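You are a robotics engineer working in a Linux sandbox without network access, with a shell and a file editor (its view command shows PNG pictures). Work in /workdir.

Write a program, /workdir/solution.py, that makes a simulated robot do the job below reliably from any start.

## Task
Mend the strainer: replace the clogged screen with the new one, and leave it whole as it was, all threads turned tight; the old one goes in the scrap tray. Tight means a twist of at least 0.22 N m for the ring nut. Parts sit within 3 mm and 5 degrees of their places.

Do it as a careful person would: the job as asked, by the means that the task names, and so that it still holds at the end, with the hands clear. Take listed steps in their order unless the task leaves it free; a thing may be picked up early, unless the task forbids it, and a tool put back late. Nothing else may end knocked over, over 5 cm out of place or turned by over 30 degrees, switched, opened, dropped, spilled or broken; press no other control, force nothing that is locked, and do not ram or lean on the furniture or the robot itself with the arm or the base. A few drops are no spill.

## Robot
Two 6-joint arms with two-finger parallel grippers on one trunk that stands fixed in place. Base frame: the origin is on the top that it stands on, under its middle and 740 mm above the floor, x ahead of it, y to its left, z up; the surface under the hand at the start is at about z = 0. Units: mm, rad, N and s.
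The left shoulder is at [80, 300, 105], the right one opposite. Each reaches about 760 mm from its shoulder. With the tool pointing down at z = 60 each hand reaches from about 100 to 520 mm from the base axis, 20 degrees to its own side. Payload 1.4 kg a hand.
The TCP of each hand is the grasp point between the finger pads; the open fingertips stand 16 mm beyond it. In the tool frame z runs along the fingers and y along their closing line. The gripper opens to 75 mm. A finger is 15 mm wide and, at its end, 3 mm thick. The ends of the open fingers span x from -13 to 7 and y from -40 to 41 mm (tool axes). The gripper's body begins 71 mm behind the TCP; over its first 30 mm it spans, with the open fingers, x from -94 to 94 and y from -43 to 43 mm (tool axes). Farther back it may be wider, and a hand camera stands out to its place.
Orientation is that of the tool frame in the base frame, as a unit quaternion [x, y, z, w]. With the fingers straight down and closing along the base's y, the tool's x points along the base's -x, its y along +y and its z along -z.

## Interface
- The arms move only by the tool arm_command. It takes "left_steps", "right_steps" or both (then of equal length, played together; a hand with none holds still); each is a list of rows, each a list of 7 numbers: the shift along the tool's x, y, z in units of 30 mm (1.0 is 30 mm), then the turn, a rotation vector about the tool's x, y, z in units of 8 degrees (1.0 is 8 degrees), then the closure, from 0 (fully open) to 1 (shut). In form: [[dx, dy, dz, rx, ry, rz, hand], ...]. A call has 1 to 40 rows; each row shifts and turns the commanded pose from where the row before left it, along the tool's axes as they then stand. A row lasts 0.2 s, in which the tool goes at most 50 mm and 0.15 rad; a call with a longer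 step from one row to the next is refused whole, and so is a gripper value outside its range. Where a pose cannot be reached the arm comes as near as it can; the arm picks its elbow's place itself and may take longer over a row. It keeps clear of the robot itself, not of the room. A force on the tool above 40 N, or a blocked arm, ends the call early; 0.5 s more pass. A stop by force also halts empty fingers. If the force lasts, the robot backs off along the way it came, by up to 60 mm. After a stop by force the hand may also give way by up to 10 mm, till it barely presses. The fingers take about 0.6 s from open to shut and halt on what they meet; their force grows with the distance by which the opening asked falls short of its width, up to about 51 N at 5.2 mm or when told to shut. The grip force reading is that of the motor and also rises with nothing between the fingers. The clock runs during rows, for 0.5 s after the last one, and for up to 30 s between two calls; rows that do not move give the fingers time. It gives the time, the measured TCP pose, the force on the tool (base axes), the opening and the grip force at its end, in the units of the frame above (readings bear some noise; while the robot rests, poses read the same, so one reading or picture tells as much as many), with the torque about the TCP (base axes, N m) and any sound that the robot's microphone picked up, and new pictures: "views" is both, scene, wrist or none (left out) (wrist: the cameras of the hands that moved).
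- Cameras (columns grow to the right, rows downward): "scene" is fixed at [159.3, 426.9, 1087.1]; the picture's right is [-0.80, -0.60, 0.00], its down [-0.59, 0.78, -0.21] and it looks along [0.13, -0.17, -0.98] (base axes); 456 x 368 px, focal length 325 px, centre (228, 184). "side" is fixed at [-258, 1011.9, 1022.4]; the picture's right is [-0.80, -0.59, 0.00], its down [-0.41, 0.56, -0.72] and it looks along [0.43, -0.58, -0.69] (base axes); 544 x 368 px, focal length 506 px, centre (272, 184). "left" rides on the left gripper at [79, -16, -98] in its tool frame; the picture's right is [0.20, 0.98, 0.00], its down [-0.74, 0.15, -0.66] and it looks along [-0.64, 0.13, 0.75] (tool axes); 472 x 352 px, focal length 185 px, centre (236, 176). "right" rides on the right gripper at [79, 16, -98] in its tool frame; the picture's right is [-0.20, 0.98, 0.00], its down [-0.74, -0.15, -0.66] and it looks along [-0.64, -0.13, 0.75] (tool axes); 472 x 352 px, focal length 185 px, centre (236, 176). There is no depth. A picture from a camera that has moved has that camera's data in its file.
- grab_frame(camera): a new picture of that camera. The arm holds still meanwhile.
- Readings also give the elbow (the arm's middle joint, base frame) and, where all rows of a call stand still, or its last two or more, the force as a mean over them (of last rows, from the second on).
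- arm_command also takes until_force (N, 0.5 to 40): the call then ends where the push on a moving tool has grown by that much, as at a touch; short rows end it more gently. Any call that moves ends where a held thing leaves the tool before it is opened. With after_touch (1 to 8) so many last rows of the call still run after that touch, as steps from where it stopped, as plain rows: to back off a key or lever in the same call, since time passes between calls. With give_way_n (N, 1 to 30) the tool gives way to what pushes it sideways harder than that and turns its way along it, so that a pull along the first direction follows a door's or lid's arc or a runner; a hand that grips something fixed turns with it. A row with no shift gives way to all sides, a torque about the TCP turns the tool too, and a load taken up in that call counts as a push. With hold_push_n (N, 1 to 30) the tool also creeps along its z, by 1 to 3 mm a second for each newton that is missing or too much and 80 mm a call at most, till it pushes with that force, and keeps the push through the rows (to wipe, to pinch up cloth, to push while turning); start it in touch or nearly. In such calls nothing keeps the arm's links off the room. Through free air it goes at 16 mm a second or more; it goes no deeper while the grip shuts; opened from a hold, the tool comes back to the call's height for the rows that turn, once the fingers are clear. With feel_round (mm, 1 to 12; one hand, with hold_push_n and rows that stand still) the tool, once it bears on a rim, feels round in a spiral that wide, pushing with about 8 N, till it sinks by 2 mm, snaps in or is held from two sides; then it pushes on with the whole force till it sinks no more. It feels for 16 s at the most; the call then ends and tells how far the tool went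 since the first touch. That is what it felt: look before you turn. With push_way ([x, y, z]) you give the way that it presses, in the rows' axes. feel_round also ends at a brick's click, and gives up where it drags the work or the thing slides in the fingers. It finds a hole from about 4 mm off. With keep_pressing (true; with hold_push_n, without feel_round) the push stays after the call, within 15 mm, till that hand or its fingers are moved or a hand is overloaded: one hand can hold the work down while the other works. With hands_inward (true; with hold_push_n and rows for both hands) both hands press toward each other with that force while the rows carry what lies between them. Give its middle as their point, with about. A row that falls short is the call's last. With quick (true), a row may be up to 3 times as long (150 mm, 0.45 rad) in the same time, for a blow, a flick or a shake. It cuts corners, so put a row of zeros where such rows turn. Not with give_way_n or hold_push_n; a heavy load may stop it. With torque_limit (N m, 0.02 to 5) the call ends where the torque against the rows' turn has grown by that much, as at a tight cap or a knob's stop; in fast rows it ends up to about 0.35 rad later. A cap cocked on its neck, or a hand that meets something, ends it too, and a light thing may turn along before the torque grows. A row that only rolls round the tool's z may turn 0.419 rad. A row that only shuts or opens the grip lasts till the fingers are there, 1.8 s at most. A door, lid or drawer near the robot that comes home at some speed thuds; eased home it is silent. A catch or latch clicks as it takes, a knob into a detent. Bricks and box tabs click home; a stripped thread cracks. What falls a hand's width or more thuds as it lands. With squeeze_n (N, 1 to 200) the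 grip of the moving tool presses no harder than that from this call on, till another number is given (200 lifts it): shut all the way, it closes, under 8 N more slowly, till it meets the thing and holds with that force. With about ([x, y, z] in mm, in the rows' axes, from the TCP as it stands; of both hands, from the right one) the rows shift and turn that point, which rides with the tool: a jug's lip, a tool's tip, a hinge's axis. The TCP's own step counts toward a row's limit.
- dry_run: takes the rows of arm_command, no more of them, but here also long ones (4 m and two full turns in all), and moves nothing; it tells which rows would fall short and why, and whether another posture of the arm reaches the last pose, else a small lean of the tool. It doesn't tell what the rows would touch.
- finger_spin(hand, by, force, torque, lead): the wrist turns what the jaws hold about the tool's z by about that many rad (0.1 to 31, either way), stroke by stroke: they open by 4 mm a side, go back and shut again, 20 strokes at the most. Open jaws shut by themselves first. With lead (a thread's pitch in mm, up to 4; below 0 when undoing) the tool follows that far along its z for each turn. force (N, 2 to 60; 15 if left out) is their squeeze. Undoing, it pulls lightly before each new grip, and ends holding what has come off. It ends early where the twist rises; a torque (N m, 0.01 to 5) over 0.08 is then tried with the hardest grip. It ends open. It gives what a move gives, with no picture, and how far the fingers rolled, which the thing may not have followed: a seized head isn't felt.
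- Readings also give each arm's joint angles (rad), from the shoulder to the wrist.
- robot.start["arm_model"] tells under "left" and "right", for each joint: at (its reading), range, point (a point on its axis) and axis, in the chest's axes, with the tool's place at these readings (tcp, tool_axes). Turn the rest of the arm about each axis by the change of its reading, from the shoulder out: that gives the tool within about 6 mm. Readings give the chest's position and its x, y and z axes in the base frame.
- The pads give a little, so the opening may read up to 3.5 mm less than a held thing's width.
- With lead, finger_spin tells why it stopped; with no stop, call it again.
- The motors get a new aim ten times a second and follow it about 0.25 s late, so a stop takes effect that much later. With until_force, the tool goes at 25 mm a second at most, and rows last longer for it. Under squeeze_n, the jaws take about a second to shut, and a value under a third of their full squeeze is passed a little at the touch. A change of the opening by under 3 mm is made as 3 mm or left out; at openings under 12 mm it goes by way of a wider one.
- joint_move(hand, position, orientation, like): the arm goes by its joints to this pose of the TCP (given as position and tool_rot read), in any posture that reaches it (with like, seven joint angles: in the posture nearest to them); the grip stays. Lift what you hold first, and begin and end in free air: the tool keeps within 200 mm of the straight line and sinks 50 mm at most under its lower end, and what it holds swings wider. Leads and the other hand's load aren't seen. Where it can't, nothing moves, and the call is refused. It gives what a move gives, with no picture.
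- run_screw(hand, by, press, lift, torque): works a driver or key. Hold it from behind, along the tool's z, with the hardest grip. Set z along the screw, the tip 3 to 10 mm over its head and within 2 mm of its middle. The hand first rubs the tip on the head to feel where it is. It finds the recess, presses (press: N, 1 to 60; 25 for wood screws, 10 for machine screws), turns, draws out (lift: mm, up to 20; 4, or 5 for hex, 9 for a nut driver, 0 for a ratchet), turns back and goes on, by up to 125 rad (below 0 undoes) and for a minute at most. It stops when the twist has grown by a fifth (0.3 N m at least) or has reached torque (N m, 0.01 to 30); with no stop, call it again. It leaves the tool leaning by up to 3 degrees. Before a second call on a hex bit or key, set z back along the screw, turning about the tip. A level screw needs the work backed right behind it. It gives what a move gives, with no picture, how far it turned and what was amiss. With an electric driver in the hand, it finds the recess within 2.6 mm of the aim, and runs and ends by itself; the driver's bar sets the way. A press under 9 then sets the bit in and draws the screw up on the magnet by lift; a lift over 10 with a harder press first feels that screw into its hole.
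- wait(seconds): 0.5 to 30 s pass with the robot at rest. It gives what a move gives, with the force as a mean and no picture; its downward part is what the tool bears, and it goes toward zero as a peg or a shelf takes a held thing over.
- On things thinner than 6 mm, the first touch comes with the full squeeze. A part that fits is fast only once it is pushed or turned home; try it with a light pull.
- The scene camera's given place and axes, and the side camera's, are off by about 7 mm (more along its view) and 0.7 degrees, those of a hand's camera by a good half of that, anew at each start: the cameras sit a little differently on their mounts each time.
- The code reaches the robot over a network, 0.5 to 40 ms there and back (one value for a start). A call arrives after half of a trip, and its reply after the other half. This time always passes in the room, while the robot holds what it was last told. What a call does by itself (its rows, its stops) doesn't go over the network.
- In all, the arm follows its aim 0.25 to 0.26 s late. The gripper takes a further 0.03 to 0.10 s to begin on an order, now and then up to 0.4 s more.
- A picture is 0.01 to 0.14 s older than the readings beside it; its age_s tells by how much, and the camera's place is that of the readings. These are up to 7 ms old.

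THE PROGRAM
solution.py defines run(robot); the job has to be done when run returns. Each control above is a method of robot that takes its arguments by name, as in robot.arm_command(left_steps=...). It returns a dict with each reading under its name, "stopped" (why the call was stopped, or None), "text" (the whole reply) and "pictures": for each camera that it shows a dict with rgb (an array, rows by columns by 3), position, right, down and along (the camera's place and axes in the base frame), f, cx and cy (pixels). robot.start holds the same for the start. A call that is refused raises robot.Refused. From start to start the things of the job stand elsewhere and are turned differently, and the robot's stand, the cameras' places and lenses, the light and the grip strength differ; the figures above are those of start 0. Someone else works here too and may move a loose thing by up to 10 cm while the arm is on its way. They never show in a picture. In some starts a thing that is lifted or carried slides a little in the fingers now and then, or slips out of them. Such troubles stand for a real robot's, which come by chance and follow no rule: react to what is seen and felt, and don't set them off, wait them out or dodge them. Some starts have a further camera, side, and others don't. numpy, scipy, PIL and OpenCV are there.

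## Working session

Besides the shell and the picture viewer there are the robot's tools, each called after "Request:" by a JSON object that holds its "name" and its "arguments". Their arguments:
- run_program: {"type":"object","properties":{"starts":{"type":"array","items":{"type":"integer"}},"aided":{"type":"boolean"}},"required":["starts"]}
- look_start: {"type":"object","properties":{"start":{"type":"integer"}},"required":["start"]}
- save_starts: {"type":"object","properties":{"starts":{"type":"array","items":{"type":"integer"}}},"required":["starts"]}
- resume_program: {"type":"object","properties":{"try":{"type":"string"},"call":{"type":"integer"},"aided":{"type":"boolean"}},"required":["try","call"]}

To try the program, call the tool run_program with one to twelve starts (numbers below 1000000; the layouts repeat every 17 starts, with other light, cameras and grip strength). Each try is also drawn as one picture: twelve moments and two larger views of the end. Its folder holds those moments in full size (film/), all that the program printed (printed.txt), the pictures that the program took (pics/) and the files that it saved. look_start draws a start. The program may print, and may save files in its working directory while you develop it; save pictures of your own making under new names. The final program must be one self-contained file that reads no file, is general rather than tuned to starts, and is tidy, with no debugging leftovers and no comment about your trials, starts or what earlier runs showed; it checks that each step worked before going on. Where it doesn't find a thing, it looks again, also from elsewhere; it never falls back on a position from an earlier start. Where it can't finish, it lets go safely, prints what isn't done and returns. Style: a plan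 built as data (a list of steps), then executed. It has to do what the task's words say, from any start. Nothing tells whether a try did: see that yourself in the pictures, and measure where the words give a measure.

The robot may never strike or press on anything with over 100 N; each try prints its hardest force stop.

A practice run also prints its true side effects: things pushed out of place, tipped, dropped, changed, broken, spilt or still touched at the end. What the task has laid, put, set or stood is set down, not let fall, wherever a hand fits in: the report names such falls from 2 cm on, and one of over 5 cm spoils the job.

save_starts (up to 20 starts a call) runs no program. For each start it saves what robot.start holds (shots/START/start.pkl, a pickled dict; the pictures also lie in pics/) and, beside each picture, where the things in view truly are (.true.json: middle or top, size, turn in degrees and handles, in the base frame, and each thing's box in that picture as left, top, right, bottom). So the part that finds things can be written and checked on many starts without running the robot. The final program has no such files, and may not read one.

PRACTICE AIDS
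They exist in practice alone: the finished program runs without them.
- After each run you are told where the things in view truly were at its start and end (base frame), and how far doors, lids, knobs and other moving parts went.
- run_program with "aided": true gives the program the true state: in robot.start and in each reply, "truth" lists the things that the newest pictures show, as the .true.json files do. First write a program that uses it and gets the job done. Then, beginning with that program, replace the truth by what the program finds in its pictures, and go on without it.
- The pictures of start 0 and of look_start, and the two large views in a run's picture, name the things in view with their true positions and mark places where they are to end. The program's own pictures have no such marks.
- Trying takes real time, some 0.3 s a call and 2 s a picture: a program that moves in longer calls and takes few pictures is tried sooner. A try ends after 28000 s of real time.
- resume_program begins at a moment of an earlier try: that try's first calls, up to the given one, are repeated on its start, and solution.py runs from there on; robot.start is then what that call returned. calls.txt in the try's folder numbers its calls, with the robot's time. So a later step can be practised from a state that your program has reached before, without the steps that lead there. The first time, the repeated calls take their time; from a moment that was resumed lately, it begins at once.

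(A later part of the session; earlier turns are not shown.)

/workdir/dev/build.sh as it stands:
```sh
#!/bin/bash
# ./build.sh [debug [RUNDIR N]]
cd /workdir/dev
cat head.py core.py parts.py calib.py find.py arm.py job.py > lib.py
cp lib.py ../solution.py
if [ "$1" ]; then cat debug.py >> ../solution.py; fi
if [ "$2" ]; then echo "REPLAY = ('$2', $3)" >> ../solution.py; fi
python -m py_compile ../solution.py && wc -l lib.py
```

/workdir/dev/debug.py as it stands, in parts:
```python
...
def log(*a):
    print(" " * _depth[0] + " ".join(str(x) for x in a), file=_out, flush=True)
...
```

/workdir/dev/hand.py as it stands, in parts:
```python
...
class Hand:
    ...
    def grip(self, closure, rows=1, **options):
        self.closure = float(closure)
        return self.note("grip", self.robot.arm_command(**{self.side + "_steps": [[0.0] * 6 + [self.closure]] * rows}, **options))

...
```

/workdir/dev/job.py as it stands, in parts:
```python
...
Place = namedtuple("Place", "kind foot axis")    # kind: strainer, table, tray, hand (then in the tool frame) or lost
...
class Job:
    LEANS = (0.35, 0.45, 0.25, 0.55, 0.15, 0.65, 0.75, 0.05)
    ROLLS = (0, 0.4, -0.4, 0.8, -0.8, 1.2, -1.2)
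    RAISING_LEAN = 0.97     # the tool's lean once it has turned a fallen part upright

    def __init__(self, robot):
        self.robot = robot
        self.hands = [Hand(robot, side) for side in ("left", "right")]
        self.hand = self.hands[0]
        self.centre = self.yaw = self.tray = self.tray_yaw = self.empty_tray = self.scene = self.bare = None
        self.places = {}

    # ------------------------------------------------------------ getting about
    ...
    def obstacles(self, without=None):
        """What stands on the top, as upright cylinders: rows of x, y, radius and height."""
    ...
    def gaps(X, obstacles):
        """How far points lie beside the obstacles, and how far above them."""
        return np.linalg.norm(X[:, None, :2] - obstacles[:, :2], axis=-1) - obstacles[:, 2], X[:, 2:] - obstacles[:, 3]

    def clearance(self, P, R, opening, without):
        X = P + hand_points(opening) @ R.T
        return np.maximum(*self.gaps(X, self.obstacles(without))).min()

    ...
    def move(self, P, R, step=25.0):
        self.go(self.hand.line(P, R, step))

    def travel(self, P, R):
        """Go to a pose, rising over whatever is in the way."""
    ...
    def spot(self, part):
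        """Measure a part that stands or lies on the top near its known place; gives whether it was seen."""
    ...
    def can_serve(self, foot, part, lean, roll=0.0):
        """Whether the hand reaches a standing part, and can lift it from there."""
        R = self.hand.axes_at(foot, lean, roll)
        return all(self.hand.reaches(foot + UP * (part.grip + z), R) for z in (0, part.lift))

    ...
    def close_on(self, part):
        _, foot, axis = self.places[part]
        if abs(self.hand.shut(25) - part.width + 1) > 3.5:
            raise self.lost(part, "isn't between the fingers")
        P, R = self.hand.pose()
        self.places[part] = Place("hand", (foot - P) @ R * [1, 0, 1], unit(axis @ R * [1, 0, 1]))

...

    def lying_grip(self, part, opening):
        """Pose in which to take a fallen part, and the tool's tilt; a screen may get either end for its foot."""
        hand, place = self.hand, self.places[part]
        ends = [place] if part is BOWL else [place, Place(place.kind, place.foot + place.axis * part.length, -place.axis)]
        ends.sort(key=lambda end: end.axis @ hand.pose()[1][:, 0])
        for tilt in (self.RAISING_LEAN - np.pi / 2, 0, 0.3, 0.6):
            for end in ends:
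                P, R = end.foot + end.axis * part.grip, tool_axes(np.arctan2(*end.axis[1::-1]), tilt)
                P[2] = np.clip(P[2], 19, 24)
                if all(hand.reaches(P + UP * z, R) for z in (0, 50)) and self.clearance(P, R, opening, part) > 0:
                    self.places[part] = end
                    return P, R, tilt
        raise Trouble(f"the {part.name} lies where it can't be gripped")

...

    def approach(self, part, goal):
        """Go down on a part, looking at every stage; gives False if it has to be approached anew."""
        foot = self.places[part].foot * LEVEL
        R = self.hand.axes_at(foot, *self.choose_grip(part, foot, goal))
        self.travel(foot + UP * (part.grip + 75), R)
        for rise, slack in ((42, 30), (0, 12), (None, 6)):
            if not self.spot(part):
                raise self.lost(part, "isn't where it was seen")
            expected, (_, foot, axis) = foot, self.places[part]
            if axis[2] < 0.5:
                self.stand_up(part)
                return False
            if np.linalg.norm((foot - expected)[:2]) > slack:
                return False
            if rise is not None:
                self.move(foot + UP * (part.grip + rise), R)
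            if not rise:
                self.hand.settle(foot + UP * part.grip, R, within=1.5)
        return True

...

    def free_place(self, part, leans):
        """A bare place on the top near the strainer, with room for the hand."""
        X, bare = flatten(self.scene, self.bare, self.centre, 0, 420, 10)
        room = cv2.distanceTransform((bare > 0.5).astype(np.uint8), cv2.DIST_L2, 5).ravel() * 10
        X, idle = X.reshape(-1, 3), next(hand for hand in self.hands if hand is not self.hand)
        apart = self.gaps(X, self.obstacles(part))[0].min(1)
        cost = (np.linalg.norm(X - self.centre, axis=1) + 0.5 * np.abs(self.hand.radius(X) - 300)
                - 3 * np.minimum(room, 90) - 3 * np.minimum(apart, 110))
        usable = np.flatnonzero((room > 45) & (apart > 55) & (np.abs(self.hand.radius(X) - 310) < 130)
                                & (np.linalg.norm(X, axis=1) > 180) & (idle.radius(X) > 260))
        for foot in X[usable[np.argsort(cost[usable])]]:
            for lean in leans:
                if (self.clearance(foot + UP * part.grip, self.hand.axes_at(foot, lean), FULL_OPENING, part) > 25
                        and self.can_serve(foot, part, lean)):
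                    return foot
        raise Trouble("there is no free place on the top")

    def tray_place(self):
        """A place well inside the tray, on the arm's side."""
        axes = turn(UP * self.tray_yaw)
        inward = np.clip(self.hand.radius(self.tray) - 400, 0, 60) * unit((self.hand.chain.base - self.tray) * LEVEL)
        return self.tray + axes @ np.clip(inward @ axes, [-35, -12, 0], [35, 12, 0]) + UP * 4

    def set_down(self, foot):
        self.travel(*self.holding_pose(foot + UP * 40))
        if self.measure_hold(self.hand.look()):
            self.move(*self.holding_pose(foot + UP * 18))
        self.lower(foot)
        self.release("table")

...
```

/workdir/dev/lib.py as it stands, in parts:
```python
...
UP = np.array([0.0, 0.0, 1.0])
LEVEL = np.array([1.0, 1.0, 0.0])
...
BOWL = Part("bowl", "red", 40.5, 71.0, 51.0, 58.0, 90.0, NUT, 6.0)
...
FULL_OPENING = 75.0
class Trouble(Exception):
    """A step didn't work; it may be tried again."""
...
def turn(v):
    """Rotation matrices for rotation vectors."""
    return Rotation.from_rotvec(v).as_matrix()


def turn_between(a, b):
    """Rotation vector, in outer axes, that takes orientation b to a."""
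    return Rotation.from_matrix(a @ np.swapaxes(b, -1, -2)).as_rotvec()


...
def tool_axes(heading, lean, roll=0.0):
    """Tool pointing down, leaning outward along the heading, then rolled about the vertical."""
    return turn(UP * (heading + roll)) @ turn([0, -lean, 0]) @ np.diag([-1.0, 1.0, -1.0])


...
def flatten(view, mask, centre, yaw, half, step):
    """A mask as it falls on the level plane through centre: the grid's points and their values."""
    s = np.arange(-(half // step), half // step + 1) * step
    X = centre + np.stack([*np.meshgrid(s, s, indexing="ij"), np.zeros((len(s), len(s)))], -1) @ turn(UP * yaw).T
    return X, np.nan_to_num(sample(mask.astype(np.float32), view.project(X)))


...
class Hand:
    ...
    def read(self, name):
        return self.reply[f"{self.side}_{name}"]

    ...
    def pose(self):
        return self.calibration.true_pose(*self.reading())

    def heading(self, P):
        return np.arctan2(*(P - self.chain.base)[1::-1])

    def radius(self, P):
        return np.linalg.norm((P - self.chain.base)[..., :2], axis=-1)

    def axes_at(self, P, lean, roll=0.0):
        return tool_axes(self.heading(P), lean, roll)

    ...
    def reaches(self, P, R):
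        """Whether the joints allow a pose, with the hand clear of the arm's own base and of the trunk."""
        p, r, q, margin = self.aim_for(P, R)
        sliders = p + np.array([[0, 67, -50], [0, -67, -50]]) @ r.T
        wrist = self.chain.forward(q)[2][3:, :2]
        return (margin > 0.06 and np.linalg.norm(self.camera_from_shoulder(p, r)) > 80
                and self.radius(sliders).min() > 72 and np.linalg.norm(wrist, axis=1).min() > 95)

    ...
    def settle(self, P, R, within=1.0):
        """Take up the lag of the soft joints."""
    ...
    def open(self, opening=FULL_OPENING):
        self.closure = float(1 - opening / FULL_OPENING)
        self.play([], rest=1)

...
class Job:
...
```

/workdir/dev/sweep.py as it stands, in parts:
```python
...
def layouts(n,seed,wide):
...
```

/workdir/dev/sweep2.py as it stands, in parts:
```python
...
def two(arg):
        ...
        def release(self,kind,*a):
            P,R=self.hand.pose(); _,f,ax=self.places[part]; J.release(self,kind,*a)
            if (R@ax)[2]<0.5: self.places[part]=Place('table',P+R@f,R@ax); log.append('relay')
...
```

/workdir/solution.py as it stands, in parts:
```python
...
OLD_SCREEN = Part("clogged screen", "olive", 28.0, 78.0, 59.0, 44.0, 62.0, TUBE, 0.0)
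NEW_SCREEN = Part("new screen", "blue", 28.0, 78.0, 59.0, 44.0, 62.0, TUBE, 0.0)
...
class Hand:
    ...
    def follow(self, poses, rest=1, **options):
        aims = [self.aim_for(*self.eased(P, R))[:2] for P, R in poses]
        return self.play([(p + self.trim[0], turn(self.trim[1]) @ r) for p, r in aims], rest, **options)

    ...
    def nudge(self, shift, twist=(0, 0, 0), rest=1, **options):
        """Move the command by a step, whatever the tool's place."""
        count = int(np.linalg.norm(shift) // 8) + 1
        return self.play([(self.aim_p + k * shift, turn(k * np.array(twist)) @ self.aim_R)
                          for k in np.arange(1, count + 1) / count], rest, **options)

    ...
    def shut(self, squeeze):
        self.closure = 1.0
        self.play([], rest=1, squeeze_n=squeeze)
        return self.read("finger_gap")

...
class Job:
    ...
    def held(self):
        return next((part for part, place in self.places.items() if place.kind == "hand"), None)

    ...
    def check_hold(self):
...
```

```bash
cd /workdir/dev; python - <<'EOF'
s=open('job.py').read()
a=s.index("    def lying_grip(self, part, opening):"); b=s.index("    def approach(self, part, goal):")
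new='''    def has_room(self, P, R, part, spare=0):
        """Whether the hand can take or lay down a lying part in this pose."""
        return (self.clearance(P, R, part.width + 30, part) > spare
                and all(self.hand.reaches(P + UP * z, R) for z in (0, 50)))

    def lying_grip(self, part):
        """Pose in which to take a fallen part, and whether the hand can stand it up from that grip."""
        kind, foot, axis = self.places[part]
        ways = sorted((1, -1), key=lambda way: way * axis @ self.hand.pose()[1][:, 0])
        for tilt in (self.RAISING_TILT, 0, 0.3, 0.6):
            for way in ways:
                if way < 0 and part is not BOWL:
                    end = Place(kind, foot + axis * part.length, -axis)    # a screen may stand on either end
                else:
                    end = Place(kind, foot, axis)
                P, R = end.foot + end.axis * part.grip, tool_axes(np.arctan2(*(way * axis)[1::-1]), tilt)
                P[2] = np.clip(P[2], 19, 24)
                if (tilt >= 0 or way * axis @ end.axis > 0) and self.has_room(P, R, part):
                    self.places[part] = end
                    return P, R, tilt < 0
        raise Trouble(f"the {part.name} lies where it can't be gripped")

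    def lay_crosswise(self, part, height):
        """Lay the held part down again, so that it can be taken with the tilt that stands it up."""
        hand = self.hand
        P, R = hand.pose()
        twist = turn_between(R, hand.axes_at(P, 0))[2]
        for point in self.free_places(part):
            for roll in (np.copysign(np.pi / 2, twist), np.copysign(np.pi / 2, -twist)):
                goal = turn(UP * (hand.heading(point) + roll - np.arctan2(*-R[1::-1, 0]))) @ R
                axis, point = goal @ self.places[part].axis, point * LEVEL + UP * height
                raising = tool_axes(np.arctan2(*axis[1::-1]), self.RAISING_TILT)
                if self.has_room(point, goal, part, 15) and self.has_room(point, raising, part, 15):
                    self.travel(point + UP * 14, goal)
                    hand.settle(point, goal, within=2)
                    return self.release("table")
        raise Trouble(f"there is no place to turn the {part.name} round")

    def stand_up(self, part):
        """Stand a fallen part on a free place, or lay it so that this can be done next."""
        P, R, raising = self.lying_grip(part)
        self.travel(P + UP * 50, R)
        if self.spot(part):
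            P, R, raising = self.lying_grip(part)
            self.travel(P + UP * 50, R)
        self.hand.open(part.width + 30)
        self.move(P + UP * 8, R, step=12)
        self.hand.settle(P, R, within=2)
        self.close_on(part)
        self.move(P + UP * 45, R, step=10)
        if raising:
            self.set_down(self.free_place(part, [self.RAISING_TILT + np.pi / 2]))
        else:
            self.lay_crosswise(part, P[2])

'''
s=s[:a]+new+s[b:]
s=s.replace("    RAISING_LEAN = 0.97     # the tool's lean once it has turned a fallen part upright\n","    RAISING_TILT = -0.6     # the tool's lean on a fallen part; a quarter turn outward then stands it up\n")
a=s.index("    def free_place(self, part, leans):"); b=s.index("    def tray_place(self):")
new='''    def free_places(self, part):
        """Bare places on the top, those near the strainer and far from everything else first."""
        X, bare = flatten(self.scene, self.bare, self.centre, 0, 420, 10)
        room = cv2.distanceTransform((bare > 0.5).astype(np.uint8), cv2.DIST_L2, 5).ravel() * 10
        X, idle = X.reshape(-1, 3), next(hand for hand in self.hands if hand is not self.hand)
        apart = self.gaps(X, self.obstacles(part))[0].min(1)
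        cost = (np.linalg.norm(X - self.centre, axis=1) + 0.5 * np.abs(self.hand.radius(X) - 300)
                - 3 * np.minimum(room, 90) - 3 * np.minimum(apart, 110))
        usable = np.flatnonzero((room > 45) & (apart > 55) & (np.abs(self.hand.radius(X) - 310) < 130)
                                & (np.linalg.norm(X, axis=1) > 180) & (idle.radius(X) > 260))
        return X[usable[np.argsort(cost[usable])]]

    def free_place(self, part, leans):
        """A bare place with room for the hand to stand a part there."""
        for foot in self.free_places(part):
            for lean in leans:
                if (self.clearance(foot + UP * part.grip, self.hand.axes_at(foot, lean), FULL_OPENING, part) > 25
                        and self.can_serve(foot, part, lean)):
                    return foot
        raise Trouble("there is no free place on the top")

'''
s=s[:a]+new+s[b:]
open('job.py','w').write(s)
EOF
./build.sh; time python sweep2.py 60
```

```text
1427 lib.py
r200 roll23 new screen [] the new screen lies where it can't be gripped []
r195 roll-174 new screen [] the arm fell short ['new screen>strainer:slider r136 z80']
r184 roll-170 bowl [] the bowl lies where it can't be gripped []
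r136 roll-115 bowl [] the bowl lies where it can't be gripped []
r280 roll-22 new screen [] the new screen lies where it can't be gripped []
r146 roll144 new screen [] the new screen lies where it can't be gripped []
r346 roll-153 bowl [] the bowl lies where it can't be gripped []
r424 roll63 new screen [] the arm fell short ['new screen>strainer:limit r427 z116']
failed 8 relaid 33 of 60
real	0m36.899s
user	1m9.859s
sys	0m1.135s
```

```bash
cd /workdir/dev; cat > t_ly.py <<'EOF'
from sweep2 import *
import sweep2
orig=Job.lying_grip
def lg(self,part):
    hand,place=self.hand,self.places[part]
    P=place.foot+place.axis*part.grip; P[2]=np.clip(P[2],19,24)
    roll=(np.degrees(np.arctan2(*place.axis[1::-1])-hand.heading(P))+180)%360-180
    print('  r%d roll%d'%(hand.radius(P),roll),place.axis.round(2),(place.foot-self.centre).round(),(self.places[BOWL].foot-self.centre).round())
    for way in (1,-1):
      out=[]
      for tilt in (-0.6,0,0.3,0.6):
        R=tool_axes(np.arctan2(*(way*place.axis)[1::-1]),tilt)
        out.append((tilt,[int(hand.reaches(P+UP*z,R)) for z in (0,50)],round(self.clearance(P,R,part.width+30,part))))
      print('    ',out)
    return orig(self,part)
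Job.lying_grip=lg
L=layouts(60,3,0)
for k in range(0,60):
    buf=io.StringIO()
    with contextlib.redirect_stdout(buf): r=two((L[k],k))
    if r[1] and 'gripped' in r[1]: print(r[0]); print('\n'.join(buf.getvalue().split('\n')[:3]))
EOF
python t_ly.py
```

```text
r200 roll23 new screen [] the new screen lies where it can't be gripped []
  r255 roll18 [ 0.83 -0.55  0.  ] [-81. -69.  14.] [ 80. 180.   0.]
     [(-0.6, [1, 0], -15), (0, [1, 1], -7), (0.3, [1, 1], -7), (0.6, [1, 1], -7)]
     [(-0.6, [0, 0], -9), (0, [0, 0], -12), (0.3, [0, 0], -11), (0.6, [0, 0], -11)]
r184 roll-170 bowl [] the bowl lies where it can't be gripped []
  r134 roll-166 [-0.69 -0.72  0.  ] [-142.  160.   29.] [-142.  160.   29.]
     [(-0.6, [1, 0], 123), (0, [0, 0], 105), (0.3, [0, 0], 98), (0.6, [0, 0], 93)]
     [(-0.6, [1, 1], 91), (0, [0, 1], 103), (0.3, [0, 0], 103), (0.6, [0, 0], 111)]
r136 roll-115 bowl [] the bowl lies where it can't be gripped []
  r122 roll-93 [-0.64 -0.77  0.  ] [-58. -32.  29.] [-58. -32.  29.]
     [(-0.6, [0, 0], 36), (0, [0, 0], 5), (0.3, [0, 0], -12), (0.6, [0, 0], -24)]
     [(-0.6, [0, 0], -24), (0, [0, 0], 5), (0.3, [0, 0], 26), (0.6, [0, 0], 34)]
r280 roll-22 new screen [] the new screen lies where it can't be gripped []
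  r336 roll-18 [ 0.82 -0.57  0.  ] [-16. 139.  14.] [ 10. 200.   0.]
     [(-0.6, [0, 0], -6), (0, [1, 1], -7), (0.3, [1, 1], -6), (0.6, [1, 1], -6)]
     [(-0.6, [0, 0], -5), (0, [0, 0], -4), (0.3, [0, 0], -3), (0.6, [0, 0], -4)]
r146 roll144 new screen [] the new screen lies where it can't be gripped []
  r104 roll125 [-0.92  0.39  0.  ] [-47.  32.  14.] [ 50. 190.   0.]
     [(-0.6, [0, 0], 59), (0, [0, 0], 26), (0.3, [0, 0], -5), (0.6, [0, 0], -25)]
     [(-0.6, [0, 1], -25), (0, [0, 0], 26), (0.3, [0, 0], 45), (0.6, [0, 0], 56)]
r346 roll-153 bowl [] the bowl lies where it can't be gripped []
  r301 roll-149 [-1.   -0.05  0.  ] [  26. -141.   29.] [  26. -141.   29.]
     [(-0.6, [0, 0], -8), (0, [0, 0], -9), (0.3, [0, 0], -8), (0.6, [0, 0], -9)]
     [(-0.6, [0, 0], -11), (0, [1, 1], -11), (0.3, [1, 1], -12), (0.6, [1, 1], -12)]
```

```bash
cd /workdir/dev; cat > x14.py <<'EOF'

_plain = _run
LAYOUTS = {0:(351,609),1:(258,465),2:(285,219),3:(365,133),4:(246,191),5:(228,156),6:(302,438),7:(265,469),8:(375,291),9:(101,146),10:(225,97),11:(178,168),12:(235,153),13:(216,383),14:(281,480),15:(151,190),16:(343,569)}
def _drop_on_way(part, share, skip=0):
    f, done = Job.travel, []
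    def travel(self, P, R):
        if self.held() is not part or len(done) > skip: return f(self, P, R)
        if np.linalg.norm((P - self.hand.pose()[0])[:2]) < 60: return f(self, P, R)
        done.append(1)
        if len(done) <= skip: return f(self, P, R)
        H, robot = self.hand, self.hand.robot
        def dropping(poses):
            k = max(1, int(share * len(poses))); log("** FAULT drop", part.name, k, len(poses))
            class Fake:
                Refused = robot.Refused
                def arm_command(_, left_steps, **o):
                    return robot.arm_command(left_steps=[r[:6] + [1.0 if i < k else 0.0] for i, r in enumerate(left_steps)], **o)
            H.robot = Fake(); H.follow(poses[:k + 3], 3); H.robot = robot; H.closure = 0.0
            H.nudge(UP * 25); H.shut(25); self.check_hold()
        self.go = dropping
        try: f(self, P, R)
        finally: del self.go
    Job.travel = travel
def _run(robot):
    c = {o["name"]: o["centre"] for o in robot.start["truth"] if "centre" in o}["screen"]
    s = min(LAYOUTS, key=lambda k: np.hypot(LAYOUTS[k][0] - c[0], LAYOUTS[k][1] - c[1]))
    _drop_on_way(*FAULTS[s]); _plain(robot)
FAULTS = {0: (NEW_SCREEN, .3), 1: (NEW_SCREEN, .2), 2: (OLD_SCREEN, .25), 3: (BOWL, .6), 4: (OLD_SCREEN, .3), 5: (BOWL, .45), 6: (NEW_SCREEN, .35), 7: (BOWL, .15, 1),
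          8: (OLD_SCREEN, .2), 9: (NEW_SCREEN, .15), 10: (BOWL, .7), 11: (NEW_SCREEN, .25), 12: (OLD_SCREEN, .3), 13: (NEW_SCREEN, .15), 14: (BOWL, .3, 1), 15: (OLD_SCREEN, .3), 16: (NEW_SCREEN, .3)}
EOF
./build.sh debug; cat x14.py >> ../solution.py
```

```text
1427 lib.py
```

Request:
{"name": "run_program", "arguments": {"starts": [0,1,2,3,4,5,6,7,8,9,10,11], "aided": true}}

```text
start 0: the program ran to its end; ended at 523 s after 326 calls; force stops 1, the hardest at 40 N; side effects: none; picture: runs/021_start0/film.png
truly, at the start (base frame, mm): screen middle [351.0, 609.0, 39.0], turned 78.0 degrees; strainer bowl middle [300.0, 350.0, 93.0], turned -90.0 degrees; ring nut middle [300.0, 350.0, 62.0], turned -90.0 degrees; clogged screen middle [300.0, 350.0, 83.0], turned -90.0 degrees; scrap tray top [300.0, 80.0, 4.0], turned -90.0 degrees; leaflet middle [524.0, 349.0, 133.0], turned -89.0 degrees; scrap tray middle [300.0, 80.0, 20.0], turned -90.0 degrees
truly, at the end (base frame, mm): 
fit the new screen: the new screen slipped out of the fingers
fit the new screen: the arm stopped in row 17 (left hand): the arm was blocked; the commanded pose is now the measured one
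fit the new screen: the arm stopped in row 5 (left hand): the force on the tool passed its limit at 40 N (the readings are from after the stop); the commanded pose is now the measured one
fit the new screen: the arm stopped in row 5 (left hand): the arm was blocked; the commanded pose is now the measured one
The strainer is mended.

start 1: the program ran to its end; ended at 491 s after 311 calls; force stops 0; side effects: none; picture: runs/021_start1/film.png
truly, at the start (base frame, mm): screen middle [258.0, 465.0, 39.0], turned -41.0 degrees; strainer bowl middle [300.0, 350.0, 93.0], turned -90.0 degrees; ring nut middle [300.0, 350.0, 62.0], turned -90.0 degrees; clogged screen middle [300.0, 350.0, 83.0], turned -90.0 degrees; scrap tray top [300.0, 80.0, 4.0], turned -90.0 degrees; leaflet middle [572.0, 245.0, 133.0], turned -81.0 degrees; scrap tray middle [300.0, 80.0, 20.0], turned -90.0 degrees
truly, at the end (base frame, mm): screen middle [300.0, 350.0, 83.0], turned 117.0 degrees; strainer bowl middle [300.0, 350.0, 93.0], turned -91.0 degrees; ring nut middle [300.0, 350.0, 62.0], turned -82.0 degrees; clogged screen middle [300.0, 81.0, 43.0], turned -146.0 degrees; scrap tray top [300.0, 80.0, 4.0], turned -90.0 degrees
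fit the new screen: the new screen slipped out of the fingers
The strainer is mended.

start 2: the program ran to its end; ended at 328 s after 146 calls; force stops 0; side effects: none; picture: runs/021_start2/film.png
truly, at the start (base frame, mm): screen middle [285.0, 219.0, 39.0], turned -17.0 degrees; strainer bowl middle [250.0, 50.0, 93.0], turned -90.0 degrees; ring nut middle [250.0, 50.0, 62.0], turned -90.0 degrees; clogged screen middle [250.0, 50.0, 83.0], turned -90.0 degrees; scrap tray top [250.0, -220.0, 4.0], turned -90.0 degrees; scrap tray middle [250.0, -220.0, 20.0], turned -90.0 degrees; leaflet middle [554.0, 55.0, 133.0], turned -94.0 degrees
truly, at the end (base frame, mm): screen middle [285.0, 219.0, 39.0], turned -17.0 degrees; strainer bowl middle [380.0, 89.0, 35.0], turned -72.0 degrees; ring nut middle [380.0, 89.0, 10.0], turned -26.0 degrees; clogged screen middle [188.0, -80.0, 14.0], turned -5.0 degrees; scrap tray top [250.0, -222.0, 4.0], turned -89.0 degrees; scrap tray middle [250.0, -222.0, 20.0], turned -89.0 degrees
put the clogged screen in the scrap tray: the clogged screen slipped out of the fingers
put the clogged screen in the scrap tray: the arm fell short
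put the clogged screen in the scrap tray: the arm fell short
put the clogged screen in the scrap tray: the arm fell short
put the clogged screen in the scrap tray: the arm fell short
Not done: put the clogged screen in the scrap tray; fit the new screen; put the bowl and its nut back; turn the ring nut tight; take the hand away

start 3: the program ran to its end; ended at 330 s after 167 calls; force stops 0; side effects: none; picture: runs/021_start3/film.png
truly, at the start (base frame, mm): screen middle [365.0, 133.0, 39.0], turned 100.0 degrees; strainer bowl middle [300.0, 100.0, 93.0], turned -90.0 degrees; ring nut middle [300.0, 100.0, 62.0], turned -90.0 degrees; clogged screen middle [300.0, 100.0, 83.0], turned -90.0 degrees; scrap tray top [300.0, -170.0, 4.0], turned -90.0 degrees; scrap tray middle [300.0, -170.0, 20.0], turned -90.0 degrees; leaflet middle [551.0, 41.0, 133.0], turned -88.0 degrees
truly, at the end (base frame, mm): screen middle [365.0, 133.0, 39.0], turned 100.0 degrees; strainer bowl middle [350.0, 234.0, 26.0], turned 179.0 degrees; ring nut middle [350.0, 248.0, 28.0], turned -179.0 degrees; clogged screen middle [300.0, 100.0, 83.0], turned -90.0 degrees; scrap tray top [300.0, -170.0, 4.0], turned -90.0 degrees
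set the bowl and its nut aside: the bowl slipped out of the fingers
set the bowl and its nut aside: the bowl isn't between the fingers
set the bowl and its nut aside: the bowl isn't between the fingers
set the bowl and its nut aside: the bowl isn't between the fingers
set the bowl and its nut aside: the bowl isn't between the fingers
Not done: set the bowl and its nut aside; put the clogged screen in the scrap tray; fit the new screen; put the bowl and its nut back; turn the ring nut tight; take the hand away

start 4: the program ran to its end; ended at 331 s after 147 calls; force stops 0; side effects: none; picture: runs/021_start4/film.png
truly, at the start (base frame, mm): screen middle [246.0, 191.0, 39.0], turned -163.0 degrees; strainer bowl middle [250.0, 50.0, 93.0], turned -90.0 degrees; ring nut middle [250.0, 50.0, 62.0], turned -90.0 degrees; clogged screen middle [250.0, 50.0, 83.0], turned -90.0 degrees; scrap tray top [250.0, -220.0, 4.0], turned -90.0 degrees; scrap tray middle [250.0, -220.0, 20.0], turned -90.0 degrees; leaflet middle [479.0, -21.0, 133.0], turned -99.0 degrees
truly, at the end (base frame, mm): screen middle [246.0, 191.0, 39.0], turned -163.0 degrees; strainer bowl middle [359.0, 274.0, 35.0], turned -43.0 degrees; ring nut middle [359.0, 273.0, 10.0], turned 5.0 degrees; clogged screen middle [187.0, -104.0, 14.0], turned -120.0 degrees; scrap tray top [250.0, -220.0, 4.0], turned -90.0 degrees; scrap tray middle [250.0, -220.0, 20.0], turned -90.0 degrees
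put the clogged screen in the scrap tray: the clogged screen slipped out of the fingers
put the clogged screen in the scrap tray: the arm fell short
put the clogged screen in the scrap tray: the arm fell short
put the clogged screen in the scrap tray: the arm fell short
put the clogged screen in the scrap tray: the arm fell short
Not done: put the clogged screen in the scrap tray; fit the new screen; put the bowl and its nut back; turn the ring nut tight; take the hand away

start 5: the program ran to its end; ended at 292 s after 139 calls; force stops 0; side effects: none; picture: runs/021_start5/film.png
truly, at the start (base frame, mm): screen middle [228.0, 156.0, 39.0], turned 127.0 degrees; strainer bowl middle [350.0, 50.0, 93.0], turned -90.0 degrees; ring nut middle [350.0, 50.0, 62.0], turned -90.0 degrees; clogged screen middle [350.0, 50.0, 83.0], turned -90.0 degrees; scrap tray top [350.0, -220.0, 4.0], turned -90.0 degrees; scrap tray middle [350.0, -220.0, 20.0], turned -90.0 degrees; leaflet middle [578.0, 77.0, 133.0], turned -82.0 degrees
truly, at the end (base frame, mm): screen middle [228.0, 156.0, 39.0], turned 127.0 degrees; strainer bowl middle [208.0, 38.0, 27.0], turned -102.0 degrees; ring nut middle [214.0, 35.0, 30.0], turned -114.0 degrees; clogged screen middle [350.0, 50.0, 83.0], turned -90.0 degrees; scrap tray top [350.0, -220.0, 4.0], turned -90.0 degrees
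set the bowl and its nut aside: the bowl slipped out of the fingers
set the bowl and its nut aside: the bowl isn't found within reach
set the bowl and its nut aside: the bowl isn't found within reach
set the bowl and its nut aside: the bowl isn't found within reach
set the bowl and its nut aside: the bowl isn't found within reach
Not done: set the bowl and its nut aside; put the clogged screen in the scrap tray; fit the new screen; put the bowl and its nut back; turn the ring nut tight; take the hand away

start 6: the program ran to its end; ended at 310 s after 182 calls; force stops 0; side effects: none; picture: runs/021_start6/film.png
truly, at the start (base frame, mm): screen middle [302.0, 438.0, 39.0], turned 49.0 degrees; strainer bowl middle [250.0, 300.0, 93.0], turned -90.0 degrees; ring nut middle [250.0, 300.0, 62.0], turned -90.0 degrees; clogged screen middle [250.0, 300.0, 83.0], turned -90.0 degrees; scrap tray top [250.0, 30.0, 4.0], turned -90.0 degrees; leaflet middle [482.0, 403.0, 133.0], turned -101.0 degrees; scrap tray middle [250.0, 30.0, 20.0], turned -90.0 degrees
truly, at the end (base frame, mm): screen middle [331.0, 524.0, 14.0], turned -137.0 degrees; strainer bowl middle [188.0, 480.0, 35.0], turned -33.0 degrees; ring nut middle [188.0, 481.0, 10.0], turned 21.0 degrees; clogged screen middle [249.0, 34.0, 43.0], turned -145.0 degrees; scrap tray top [250.0, 30.0, 4.0], turned -90.0 degrees
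fit the new screen: the new screen slipped out of the fingers
fit the new screen: the arm stopped in row 15 (left hand): the arm was blocked (forearm on something outside); the commanded pose is now the measured one
fit the new screen: the arm stopped in row 13 (left hand): the arm was blocked (forearm on something outside); the commanded pose is now the measured one
fit the new screen: the arm stopped in row 17 (left hand): the arm was blocked; the commanded pose is now the measured one
fit the new screen: the arm stopped in row 6 (left hand): the arm was blocked; the commanded pose is now the measured one
Not done: fit the new screen; put the bowl and its nut back; turn the ring nut tight; take the hand away

start 7: the program ran to its end; ended at 446 s after 266 calls; force stops 0; side effects: none; picture: runs/021_start7/film.png
truly, at the start (base frame, mm): screen middle [265.0, 469.0, 39.0], turned -157.0 degrees; strainer bowl middle [300.0, 200.0, 93.0], turned -90.0 degrees; ring nut middle [300.0, 200.0, 62.0], turned -90.0 degrees; clogged screen middle [300.0, 200.0, 83.0], turned -90.0 degrees; scrap tray top [300.0, -70.0, 4.0], turned -90.0 degrees; leaflet middle [582.0, 228.0, 133.0], turned -92.0 degrees; scrap tray middle [300.0, -70.0, 20.0], turned -90.0 degrees
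truly, at the end (base frame, mm): screen middle [300.0, 201.0, 83.0], turned 140.0 degrees; strainer bowl middle [300.0, 200.0, 93.0], turned -98.0 degrees; ring nut middle [300.0, 200.0, 62.0], turned -78.0 degrees; clogged screen middle [288.0, -31.0, 43.0], turned -121.0 degrees; scrap tray top [300.0, -70.0, 4.0], turned -90.0 degrees
put the bowl and its nut back: the bowl slipped out of the fingers
The strainer is mended.

start 8: the program ran to its end; ended at 363 s after 172 calls; force stops 0; side effects: filter screen old was dropped, not set down; picture: runs/021_start8/film.png
truly, at the start (base frame, mm): screen middle [375.0, 291.0, 39.0], turned -64.0 degrees; strainer bowl middle [354.0, 71.0, 93.0], turned -135.0 degrees; ring nut middle [354.0, 71.0, 62.0], turned -135.0 degrees; clogged screen middle [354.0, 71.0, 83.0], turned -135.0 degrees; scrap tray top [163.0, -120.0, 4.0], turned -135.0 degrees; scrap tray middle [163.0, -120.0, 20.0], turned -135.0 degrees; leaflet middle [507.0, -135.0, 133.0], turned -148.0 degrees
truly, at the end (base frame, mm): screen middle [375.0, 291.0, 39.0], turned -64.0 degrees; strainer bowl middle [285.0, 192.0, 35.0], turned -123.0 degrees; ring nut middle [286.0, 193.0, 10.0], turned -77.0 degrees; clogged screen middle [-1.0, 84.0, 14.0], turned 33.0 degrees; scrap tray top [163.0, -120.0, 4.0], turned -135.0 degrees; scrap tray middle [163.0, -120.0, 20.0], turned -135.0 degrees
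put the clogged screen in the scrap tray: the clogged screen slipped out of the fingers
put the clogged screen in the scrap tray: the clogged screen isn't found within reach
put the clogged screen in the scrap tray: the arm fell short
put the clogged screen in the scrap tray: the arm fell short
put the clogged screen in the scrap tray: the arm fell short
Not done: put the clogged screen in the scrap tray; fit the new screen; put the bowl and its nut back; turn the ring nut tight; take the hand away

start 9: the program ran to its end; ended at 448 s after 267 calls; force stops 0; side effects: none; picture: runs/021_start9/film.png
truly, at the start (base frame, mm): screen middle [101.0, 146.0, 39.0], turned -59.0 degrees; strainer bowl middle [300.0, 100.0, 93.0], turned -90.0 degrees; ring nut middle [300.0, 100.0, 62.0], turned -90.0 degrees; clogged screen middle [300.0, 100.0, 83.0], turned -90.0 degrees; scrap tray top [300.0, -170.0, 4.0], turned -90.0 degrees; scrap tray middle [300.0, -170.0, 20.0], turned -90.0 degrees; leaflet middle [526.0, 62.0, 133.0], turned -91.0 degrees
truly, at the end (base frame, mm): screen middle [300.0, 100.0, 83.0], turned -71.0 degrees; strainer bowl middle [300.0, 100.0, 93.0], turned -90.0 degrees; ring nut middle [300.0, 100.0, 62.0], turned -82.0 degrees; clogged screen middle [289.0, -137.0, 43.0], turned -112.0 degrees; scrap tray top [300.0, -170.0, 4.0], turned -90.0 degrees
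fit the new screen: the new screen slipped out of the fingers
The strainer is mended.

start 10: the program ran to its end; ended at 527 s after 321 calls; force stops 0; side effects: none; picture: runs/021_start10/film.png
truly, at the start (base frame, mm): screen middle [225.0, 97.0, 39.0], turned 178.0 degrees; strainer bowl middle [350.0, 150.0, 93.0], turned -90.0 degrees; ring nut middle [350.0, 150.0, 62.0], turned -90.0 degrees; clogged screen middle [350.0, 150.0, 83.0], turned -90.0 degrees; scrap tray top [350.0, -120.0, 4.0], turned -90.0 degrees; leaflet middle [535.0, 266.0, 133.0], turned -78.0 degrees; scrap tray middle [350.0, -120.0, 20.0], turned -90.0 degrees
truly, at the end (base frame, mm): screen middle [350.0, 150.0, 83.0], turned -158.0 degrees; strainer bowl middle [350.0, 149.0, 93.0], turned -122.0 degrees; ring nut middle [350.0, 150.0, 62.0], turned -99.0 degrees; clogged screen middle [342.0, -78.0, 43.0], turned -115.0 degrees; scrap tray top [350.0, -120.0, 4.0], turned -90.0 degrees
set the bowl and its nut aside: the bowl slipped out of the fingers
set the bowl and its nut aside: the bowl isn't where it was seen
The strainer is mended.

start 11: the program ran to its end; ended at 444 s after 262 calls; force stops 0; side effects: none; picture: runs/021_start11/film.png
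truly, at the start (base frame, mm): screen middle [178.0, 168.0, 39.0], turned 115.0 degrees; strainer bowl middle [350.0, 50.0, 93.0], turned -90.0 degrees; ring nut middle [350.0, 50.0, 62.0], turned -90.0 degrees; clogged screen middle [350.0, 50.0, 83.0], turned -90.0 degrees; scrap tray top [350.0, -220.0, 4.0], turned -90.0 degrees; scrap tray middle [350.0, -220.0, 20.0], turned -90.0 degrees; leaflet middle [568.0, -38.0, 133.0], turned -102.0 degrees
truly, at the end (base frame, mm): screen middle [350.0, 50.0, 83.0], turned 123.0 degrees; strainer bowl middle [350.0, 50.0, 93.0], turned -89.0 degrees; ring nut middle [350.0, 50.0, 62.0], turned -89.0 degrees; clogged screen middle [341.0, -186.0, 43.0], turned -108.0 degrees; scrap tray top [350.0, -220.0, 4.0], turned -90.0 degrees; scrap tray middle [350.0, -220.0, 20.0], turned -90.0 degrees
fit the new screen: the new screen slipped out of the fingers
The strainer is mended.
```

```bash
cd /workdir; for s in 2 4; do echo == $s; awk '/FAULT/{f=1} f' runs/021_start$s/log.txt | cut -c1-330 | head -48; done
```

```text
== 2
   ** FAULT drop clogged screen 3 12
   90 t175 n9 P [249.6 -78.1 134.6] lag [ 0.   1.  -1.5] F [-0.2, 2.3, -0.8] Tz -0.01 gap 74.8 
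   91 t176 n5 P [248.9 -79.7 160.9] lag [-0.4  0.2 -0.2] F [-0.9, 1.7, -0.8] Tz 0.0 gap 74.8 
   92 t180 n1 P [249.5 -79.9 159.9] lag [ 0.1 -0.1 -1.3] F [0.3, -0.3, 0.9] Tz 0.0 gap 0.0 
   ! Trouble the clogged screen slipped out of the fingers
  ! Trouble the clogged screen slipped out of the fingers
 ! Trouble the clogged screen slipped out of the fingers
> empty_hand
> withdraw
 93 t181 n1 P [249.7 -79.8 159.8] lag [ 0.3  0.  -1.4] F [0.4, -0.5, 0.5] Tz 0.0 gap 75.1 
> bring clogged screen tray
 > search clogged screen
  > come_over_strainer
   > travel [255.8  37.  165. ] R
    94 t183 n9 P [254.9  35.  162.4] lag [-1.  -2.1 -2.6] F [-2.0, 2.3, -2.7] Tz -0.02 gap 75.1 
  > seated_height clogged screen
   > sight
    95 look left scre[285, 219, 39] y-17 t0 stra[380, 89, 35] y-72 t0 ring[380, 89, 10] y-26 t0 clog[188, -80, 14] y-5 t90 scra[250, -222, 20] y-89 t0
      cam [-0.3  0.1 -0.2  0.1 -0.2  0.1] {plate:(69,1.00)}
   < sight view 
     part [255.8  37.1  41.6] [ 0.   0.  57.3] (5,0.09)
     part [255.8  37.1  41.7] [ 0.   0.  57.3] (5,0.09)
     part [255.8  37.1  58.1] [ 0.   0.  57.3] (4,0.07)
     part [255.8  37.1  59.2] [ 0.   0.  57.3] (4,0.07)
     part [255.8  37.   59.3] [-0.  -0.  57.3] (5,0.09)
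  > tray_filled
   > step_aside left 1.75
    > travel [ 24.6 497.  200. ] R
     96 t190 n31 P [ 26.  496.5 200.2] lag [ 1.6 -0.5  0.2] F [1.2, -2.9, -3.2] Tz -0.05 gap 75.1 
   97 look scene scre[285, 219, 39] y-17 t0 stra[380, 89, 35] y-72 t0 ring[380, 89, 10] y-26 t0 clog[188, -80, 14] y-5 t90 scra[250, -222, 20] y-89 t0
   > step_aside left -1.00
    > travel [168.3 131.9 200. ] R
     98 t197 n31 P [168.7 130.2 199.2] lag [ 0.5 -1.7 -0.7] F [-0.2, 0.5, 0.5] Tz -0.05 gap 75.1 
   99 look scene scre[285, 219, 39] y-17 t0 stra[380, 89, 35] y-72 t0 ring[380, 89, 10] y-26 t0 clog[188, -80, 14] y-5 t90 scra[250, -222, 20] y-89 t0
   > step_aside left 0.50
    > travel [235.7 396.1 200. ] R
     100 t201 n15 P [233.  395.1 198.5] lag [-2.7 -1.  -1.6] F [-0.4, -0.5, -1.5] Tz 0.03 gap 75.1 
   101 look scene scre[285, 219, 39] y-17 t0 stra[380, 89, 35] y-72 t0 ring[380, 89, 10] y-26 t0 clog[188, -80, 14] y-5 t90 scra[250, -222, 20] y-89 t0
  < tray_filled False 
  > step_aside left 1.75
   > travel [ 24.6 497.  200. ] R
    102 t204 n13 P [ 25.9 495.4 197.8] lag [ 1.4 -1.6 -2.2] F [1.1, -0.9, -1.7] Tz -0.05 gap 75.1 
  103 look scene scre[285, 219, 39] y-17 t0 stra[380, 89, 35] y-72 t0 ring[380, 89, 10] y-26 t0 clog[188, -80, 14] y-5 t90 scra[250, -222, 20] y-89 t0
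  > travel [183.1 -91.4 150. ] R
   104 t212 n37 P [184.3 -91.5 148.6] lag [ 1.3 -0.1 -1.3] F [-0.5, 2.2, -1.7] Tz -0.04 gap 75.1 
  > spot clogged screen
   105 look left scre[285, 219, 39] y-17 t0 stra[380, 89, 35] y-72 t0 ring[380, 89, 10] y-26 t0 clog[188, -80, 14] y-5 t90 scra[250, -222, 20] y-89 t0
     part [180.3 -87.4   0.3] [-0.1 -0.1 57.3] (9,0.09)
== 4
   ** FAULT drop clogged screen 3 12
   96 t183 n9 P [238.1 -74.6 135.9] lag [-0.7 -2.6 -0.8] F [-0.9, 1.4, -0.7] Tz -0.03 gap 75.0 
   97 t184 n5 P [237.4 -75.8 161.8] lag [-1.  -3.8  0.1] F [-1.1, 2.2, 0.2] Tz -0.01 gap 75.0 
   98 t188 n1 P [237.5 -76.1 160.8] lag [-0.9 -4.1 -0.9] F [0.3, 0.5, -0.1] Tz -0.02 gap 0.0 
   ! Trouble the clogged screen slipped out of the fingers
  ! Trouble the clogged screen slipped out of the fingers
 ! Trouble the clogged screen slipped out of the fingers
> empty_hand
> withdraw
 99 t190 n1 P [237.6 -76.  160.8] lag [-0.8 -4.  -0.8] F [0.2, 1.1, 0.3] Tz -0.03 gap 74.6 
> bring clogged screen tray
 > search clogged screen
  > come_over_strainer
   > travel [244.1  45.2 165. ] R
    100 t192 n9 P [245.1  37.7 163.4] lag [ 1.  -7.3 -1.5] F [1.1, -1.3, 1.3] Tz 0.01 gap 74.6 
  > seated_height clogged screen
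   > sight
    101 look left scre[246, 191, 39] y-163 t0 stra[359, 274, 35] y-43 t0 ring[359, 273, 10] y5 t0 clog[187, -104, 14] y-120 t90 scra[250, -220, 20] y-90 t0
      cam [-0.4  0.3 -0.7 -0.  -0.1 -0. ] {plate:(68,1.00)}
   < sight view 
     part [244.1  45.2  38.2] [-0.  -0.  57.3] (2,0.04)
     part [244.1  45.2  42.5] [ 0.   0.  57.3] (5,0.09)
     part [244.1  45.2  58.2] [ 0.   0.  57.3] (6,0.11)
     part [244.1  45.2  58.3] [ 0.   0.  57.3] (6,0.11)
     part [244.1  45.2  62.3] [-0.  -0.  57.3] (8,0.15)
  > tray_filled
   > step_aside left 1.75
    > travel [ 24.3 496.6 200. ] R
     102 t198 n29 P [ 23.4 492.2 199.3] lag [-0.7 -4.4 -0.6] F [1.3, 0.4, 0.2] Tz 0.01 gap 74.6 
   103 look scene scre[246, 191, 39] y-163 t0 stra[359, 274, 35] y-43 t0 ring[359, 273, 10] y5 t0 clog[187, -104, 14] y-120 t90 scra[250, -220, 20] y-90 t0
   > step_aside left -1.00
    > travel [168.  131.5 200. ] R
     104 t205 n31 P [166.1 127.8 198.5] lag [-1.9 -3.5 -1.4] F [-0.2, 0.2, -0.2] Tz -0.04 gap 74.6 
   105 look scene scre[246, 191, 39] y-163 t0 stra[359, 274, 35] y-43 t0 ring[359, 273, 10] y5 t0 clog[187, -104, 14] y-120 t90 scra[250, -220, 20] y-90 t0
   > step_aside left 0.50
    > travel [235.4 395.7 200. ] R
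     106 t209 n15 P [234.  389.  199.6] lag [-1.4 -6.6 -0.4] F [0.0, -1.1, -0.1] Tz 0.01 gap 74.6 
   107 look scene scre[246, 191, 39] y-163 t0 stra[359, 274, 35] y-43 t0 ring[359, 273, 10] y5 t0 clog[187, -104, 14] y-120 t90 scra[250, -220, 20] y-90 t0
  < tray_filled False 
  > step_aside left 1.75
   > travel [ 24.3 496.6 200. ] R
    108 t213 n15 P [ 23.5 488.9 196.7] lag [-0.5 -7.7 -3.1] F [1.1, 0.1, -0.6] Tz 0.02 gap 74.6 
  109 look scene scre[246, 191, 39] y-163 t0 stra[359, 274, 35] y-43 t0 ring[359, 273, 10] y5 t0 clog[187, -104, 14] y-120 t90 scra[250, -220, 20] y-90 t0
  > travel [ 171.2 -105.9  150. ] R
   110 t221 n38 P [ 168.9 -108.9  150.4] lag [-2.2 -3.   0.4] F [-0.8, 2.8, -2.2] Tz 0.01 gap 74.6 
  > spot clogged screen
   111 look left scre[246, 191, 39] y-163 t0 stra[359, 274, 35] y-43 t0 ring[359, 273, 10] y5 t0 clog[187, -104, 14] y-120 t90 scra[250, -220, 20] y-90 t0
     part [ 175.1 -110.8    0. ] [-0.2 -0.1 57.3] (11,0.11)
```

```bash
cd /workdir; f() { awk '/FAULT/{f=1} f' runs/021_start$1/log.txt | grep -v "^ *part \|^ *cam " | sed 's/look left scre.*clog/look clog/; s/ scra.*//' | cut -c1-420; }; for s in 2 4; do echo == $s; f $s | awk '/> spot/{f=1} f' | head -34; done
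```

```text
== 2
  > spot clogged screen
   105 look clog[188, -80, 14] y-5 t90
  < spot False 
  > travel [ 180.5 -243.7  150. ] R
   106 t215 n11 P [ 183.4 -229.1  151.3] lag [ 2.8 14.4  1.5] F [0.1, 5.5, -2.1] Tz 0.01 gap 75.1  left hand out of reach, approached as far as the arm can: row 9 (row 9: the arm would meet the other arm; short by 15.0 mm and 0.017 rad)
   ! Trouble the arm fell short
  ! Trouble the arm fell short
 ! Trouble the arm fell short
> empty_hand
> withdraw
> bring clogged screen tray
 > search clogged screen
  > come_over_strainer
   > travel [255.8  37.  165. ] R
    107 t219 n15 P [254.2  34.1 163.9] lag [-1.8 -3.  -1. ] F [1.2, -2.0, 1.0] Tz 0.01 gap 75.1 
  > seated_height clogged screen
   > sight
    108 look clog[188, -80, 14] y-5 t90
   < sight view 
  > tray_filled
   > step_aside left 1.75
    > travel [ 24.6 497.  200. ] R
     109 t226 n31 P [ 24.6 496.8 199.9] lag [ 0.  -0.2 -0. ] F [0.3, -0.4, -1.1] Tz 0.0 gap 75.1 
   110 look scene scre[285, 219, 39] y-17 t0 stra[380, 89, 35] y-72 t0 ring[380, 89, 10] y-26 t0 clog[188, -80, 14] y-5 t90
   > step_aside left -1.00
    > travel [168.3 131.9 200. ] R
     111 t232 n29 P [167.9 130.5 198.8] lag [-0.4 -1.4 -1.2] F [0.3, -0.1, 0.0] Tz -0.02 gap 75.1 
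   112 look scene scre[285, 219, 39] y-17 t0 stra[380, 89, 35] y-72 t0 ring[380, 89, 10] y-26 t0 clog[188, -80, 14] y-5 t90
   > step_aside left 0.50
    > travel [235.7 396.1 200. ] R
     113 t236 n15 P [233.7 395.7 198.7] lag [-2.  -0.4 -1.4] F [0.5, -1.2, -0.8] Tz 0.03 gap 75.1 
   114 look scene scre[285, 219, 39] y-17 t0 stra[380, 89, 35] y-72 t0 ring[380, 89, 10] y-26 t0 clog[188, -80, 14] y-5 t90
  < tray_filled False 
  > step_aside left 1.75
== 4
  > spot clogged screen
   111 look clog[187, -104, 14] y-120 t90
  < spot False 
  > travel [  78.2 -206.3  150. ] R
   112 t223 n9 P [ 139.8 -144.9  152.2] lag [61.4 61.1  1. ] F [0.8, 5.7, -2.4] Tz -0.04 gap 74.6  left hand out of reach, approached as far as the arm can: row 4 (row 4: the arm would meet the other arm; short by 13.0 mm and 0.035 rad) the left forearm leant on something, up to 6 N
   ! Trouble the arm fell short
  ! Trouble the arm fell short
 ! Trouble the arm fell short
> empty_hand
> withdraw
> bring clogged screen tray
 > search clogged screen
  > come_over_strainer
   > travel [244.1  45.2 165. ] R
    113 t226 n13 P [238.6  32.4 159.3] lag [ -5.5 -12.5  -5.6] F [0.2, -1.0, 0.7] Tz 0.01 gap 74.6 
  > seated_height clogged screen
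   > sight
    114 look clog[187, -104, 14] y-120 t90
   < sight view 
  > tray_filled
   > step_aside left 1.75
    > travel [ 24.3 496.6 200. ] R
     115 t233 n29 P [ 33.5 492.1 188.2] lag [  8.8  -4.9 -11.7] F [1.2, 1.3, -0.4] Tz -0.01 gap 74.6 
   116 look scene scre[246, 191, 39] y-163 t0 stra[359, 274, 35] y-43 t0 ring[359, 273, 10] y5 t0 clog[187, -104, 14] y-120 t90
   > step_aside left -1.00
    > travel [168.  131.5 200. ] R
     117 t240 n31 P [163.2 124.4 193.8] lag [-4.7 -6.9 -6.2] F [-0.2, 1.0, -0.7] Tz 0.03 gap 74.6 
   118 look scene scre[246, 191, 39] y-163 t0 stra[359, 274, 35] y-43 t0 ring[359, 273, 10] y5 t0 clog[187, -104, 14] y-120 t90
   > step_aside left 0.50
    > travel [235.4 395.7 200. ] R
     119 t244 n17 P [239.  384.2 192. ] lag [  3.2 -11.3  -8. ] F [-0.4, -1.4, -0.5] Tz 0.01 gap 74.6 
   120 look scene scre[246, 191, 39] y-163 t0 stra[359, 274, 35] y-43 t0 ring[359, 273, 10] y5 t0 clog[187, -104, 14] y-120 t90
  < tray_filled False 
  > step_aside left 1.75
```

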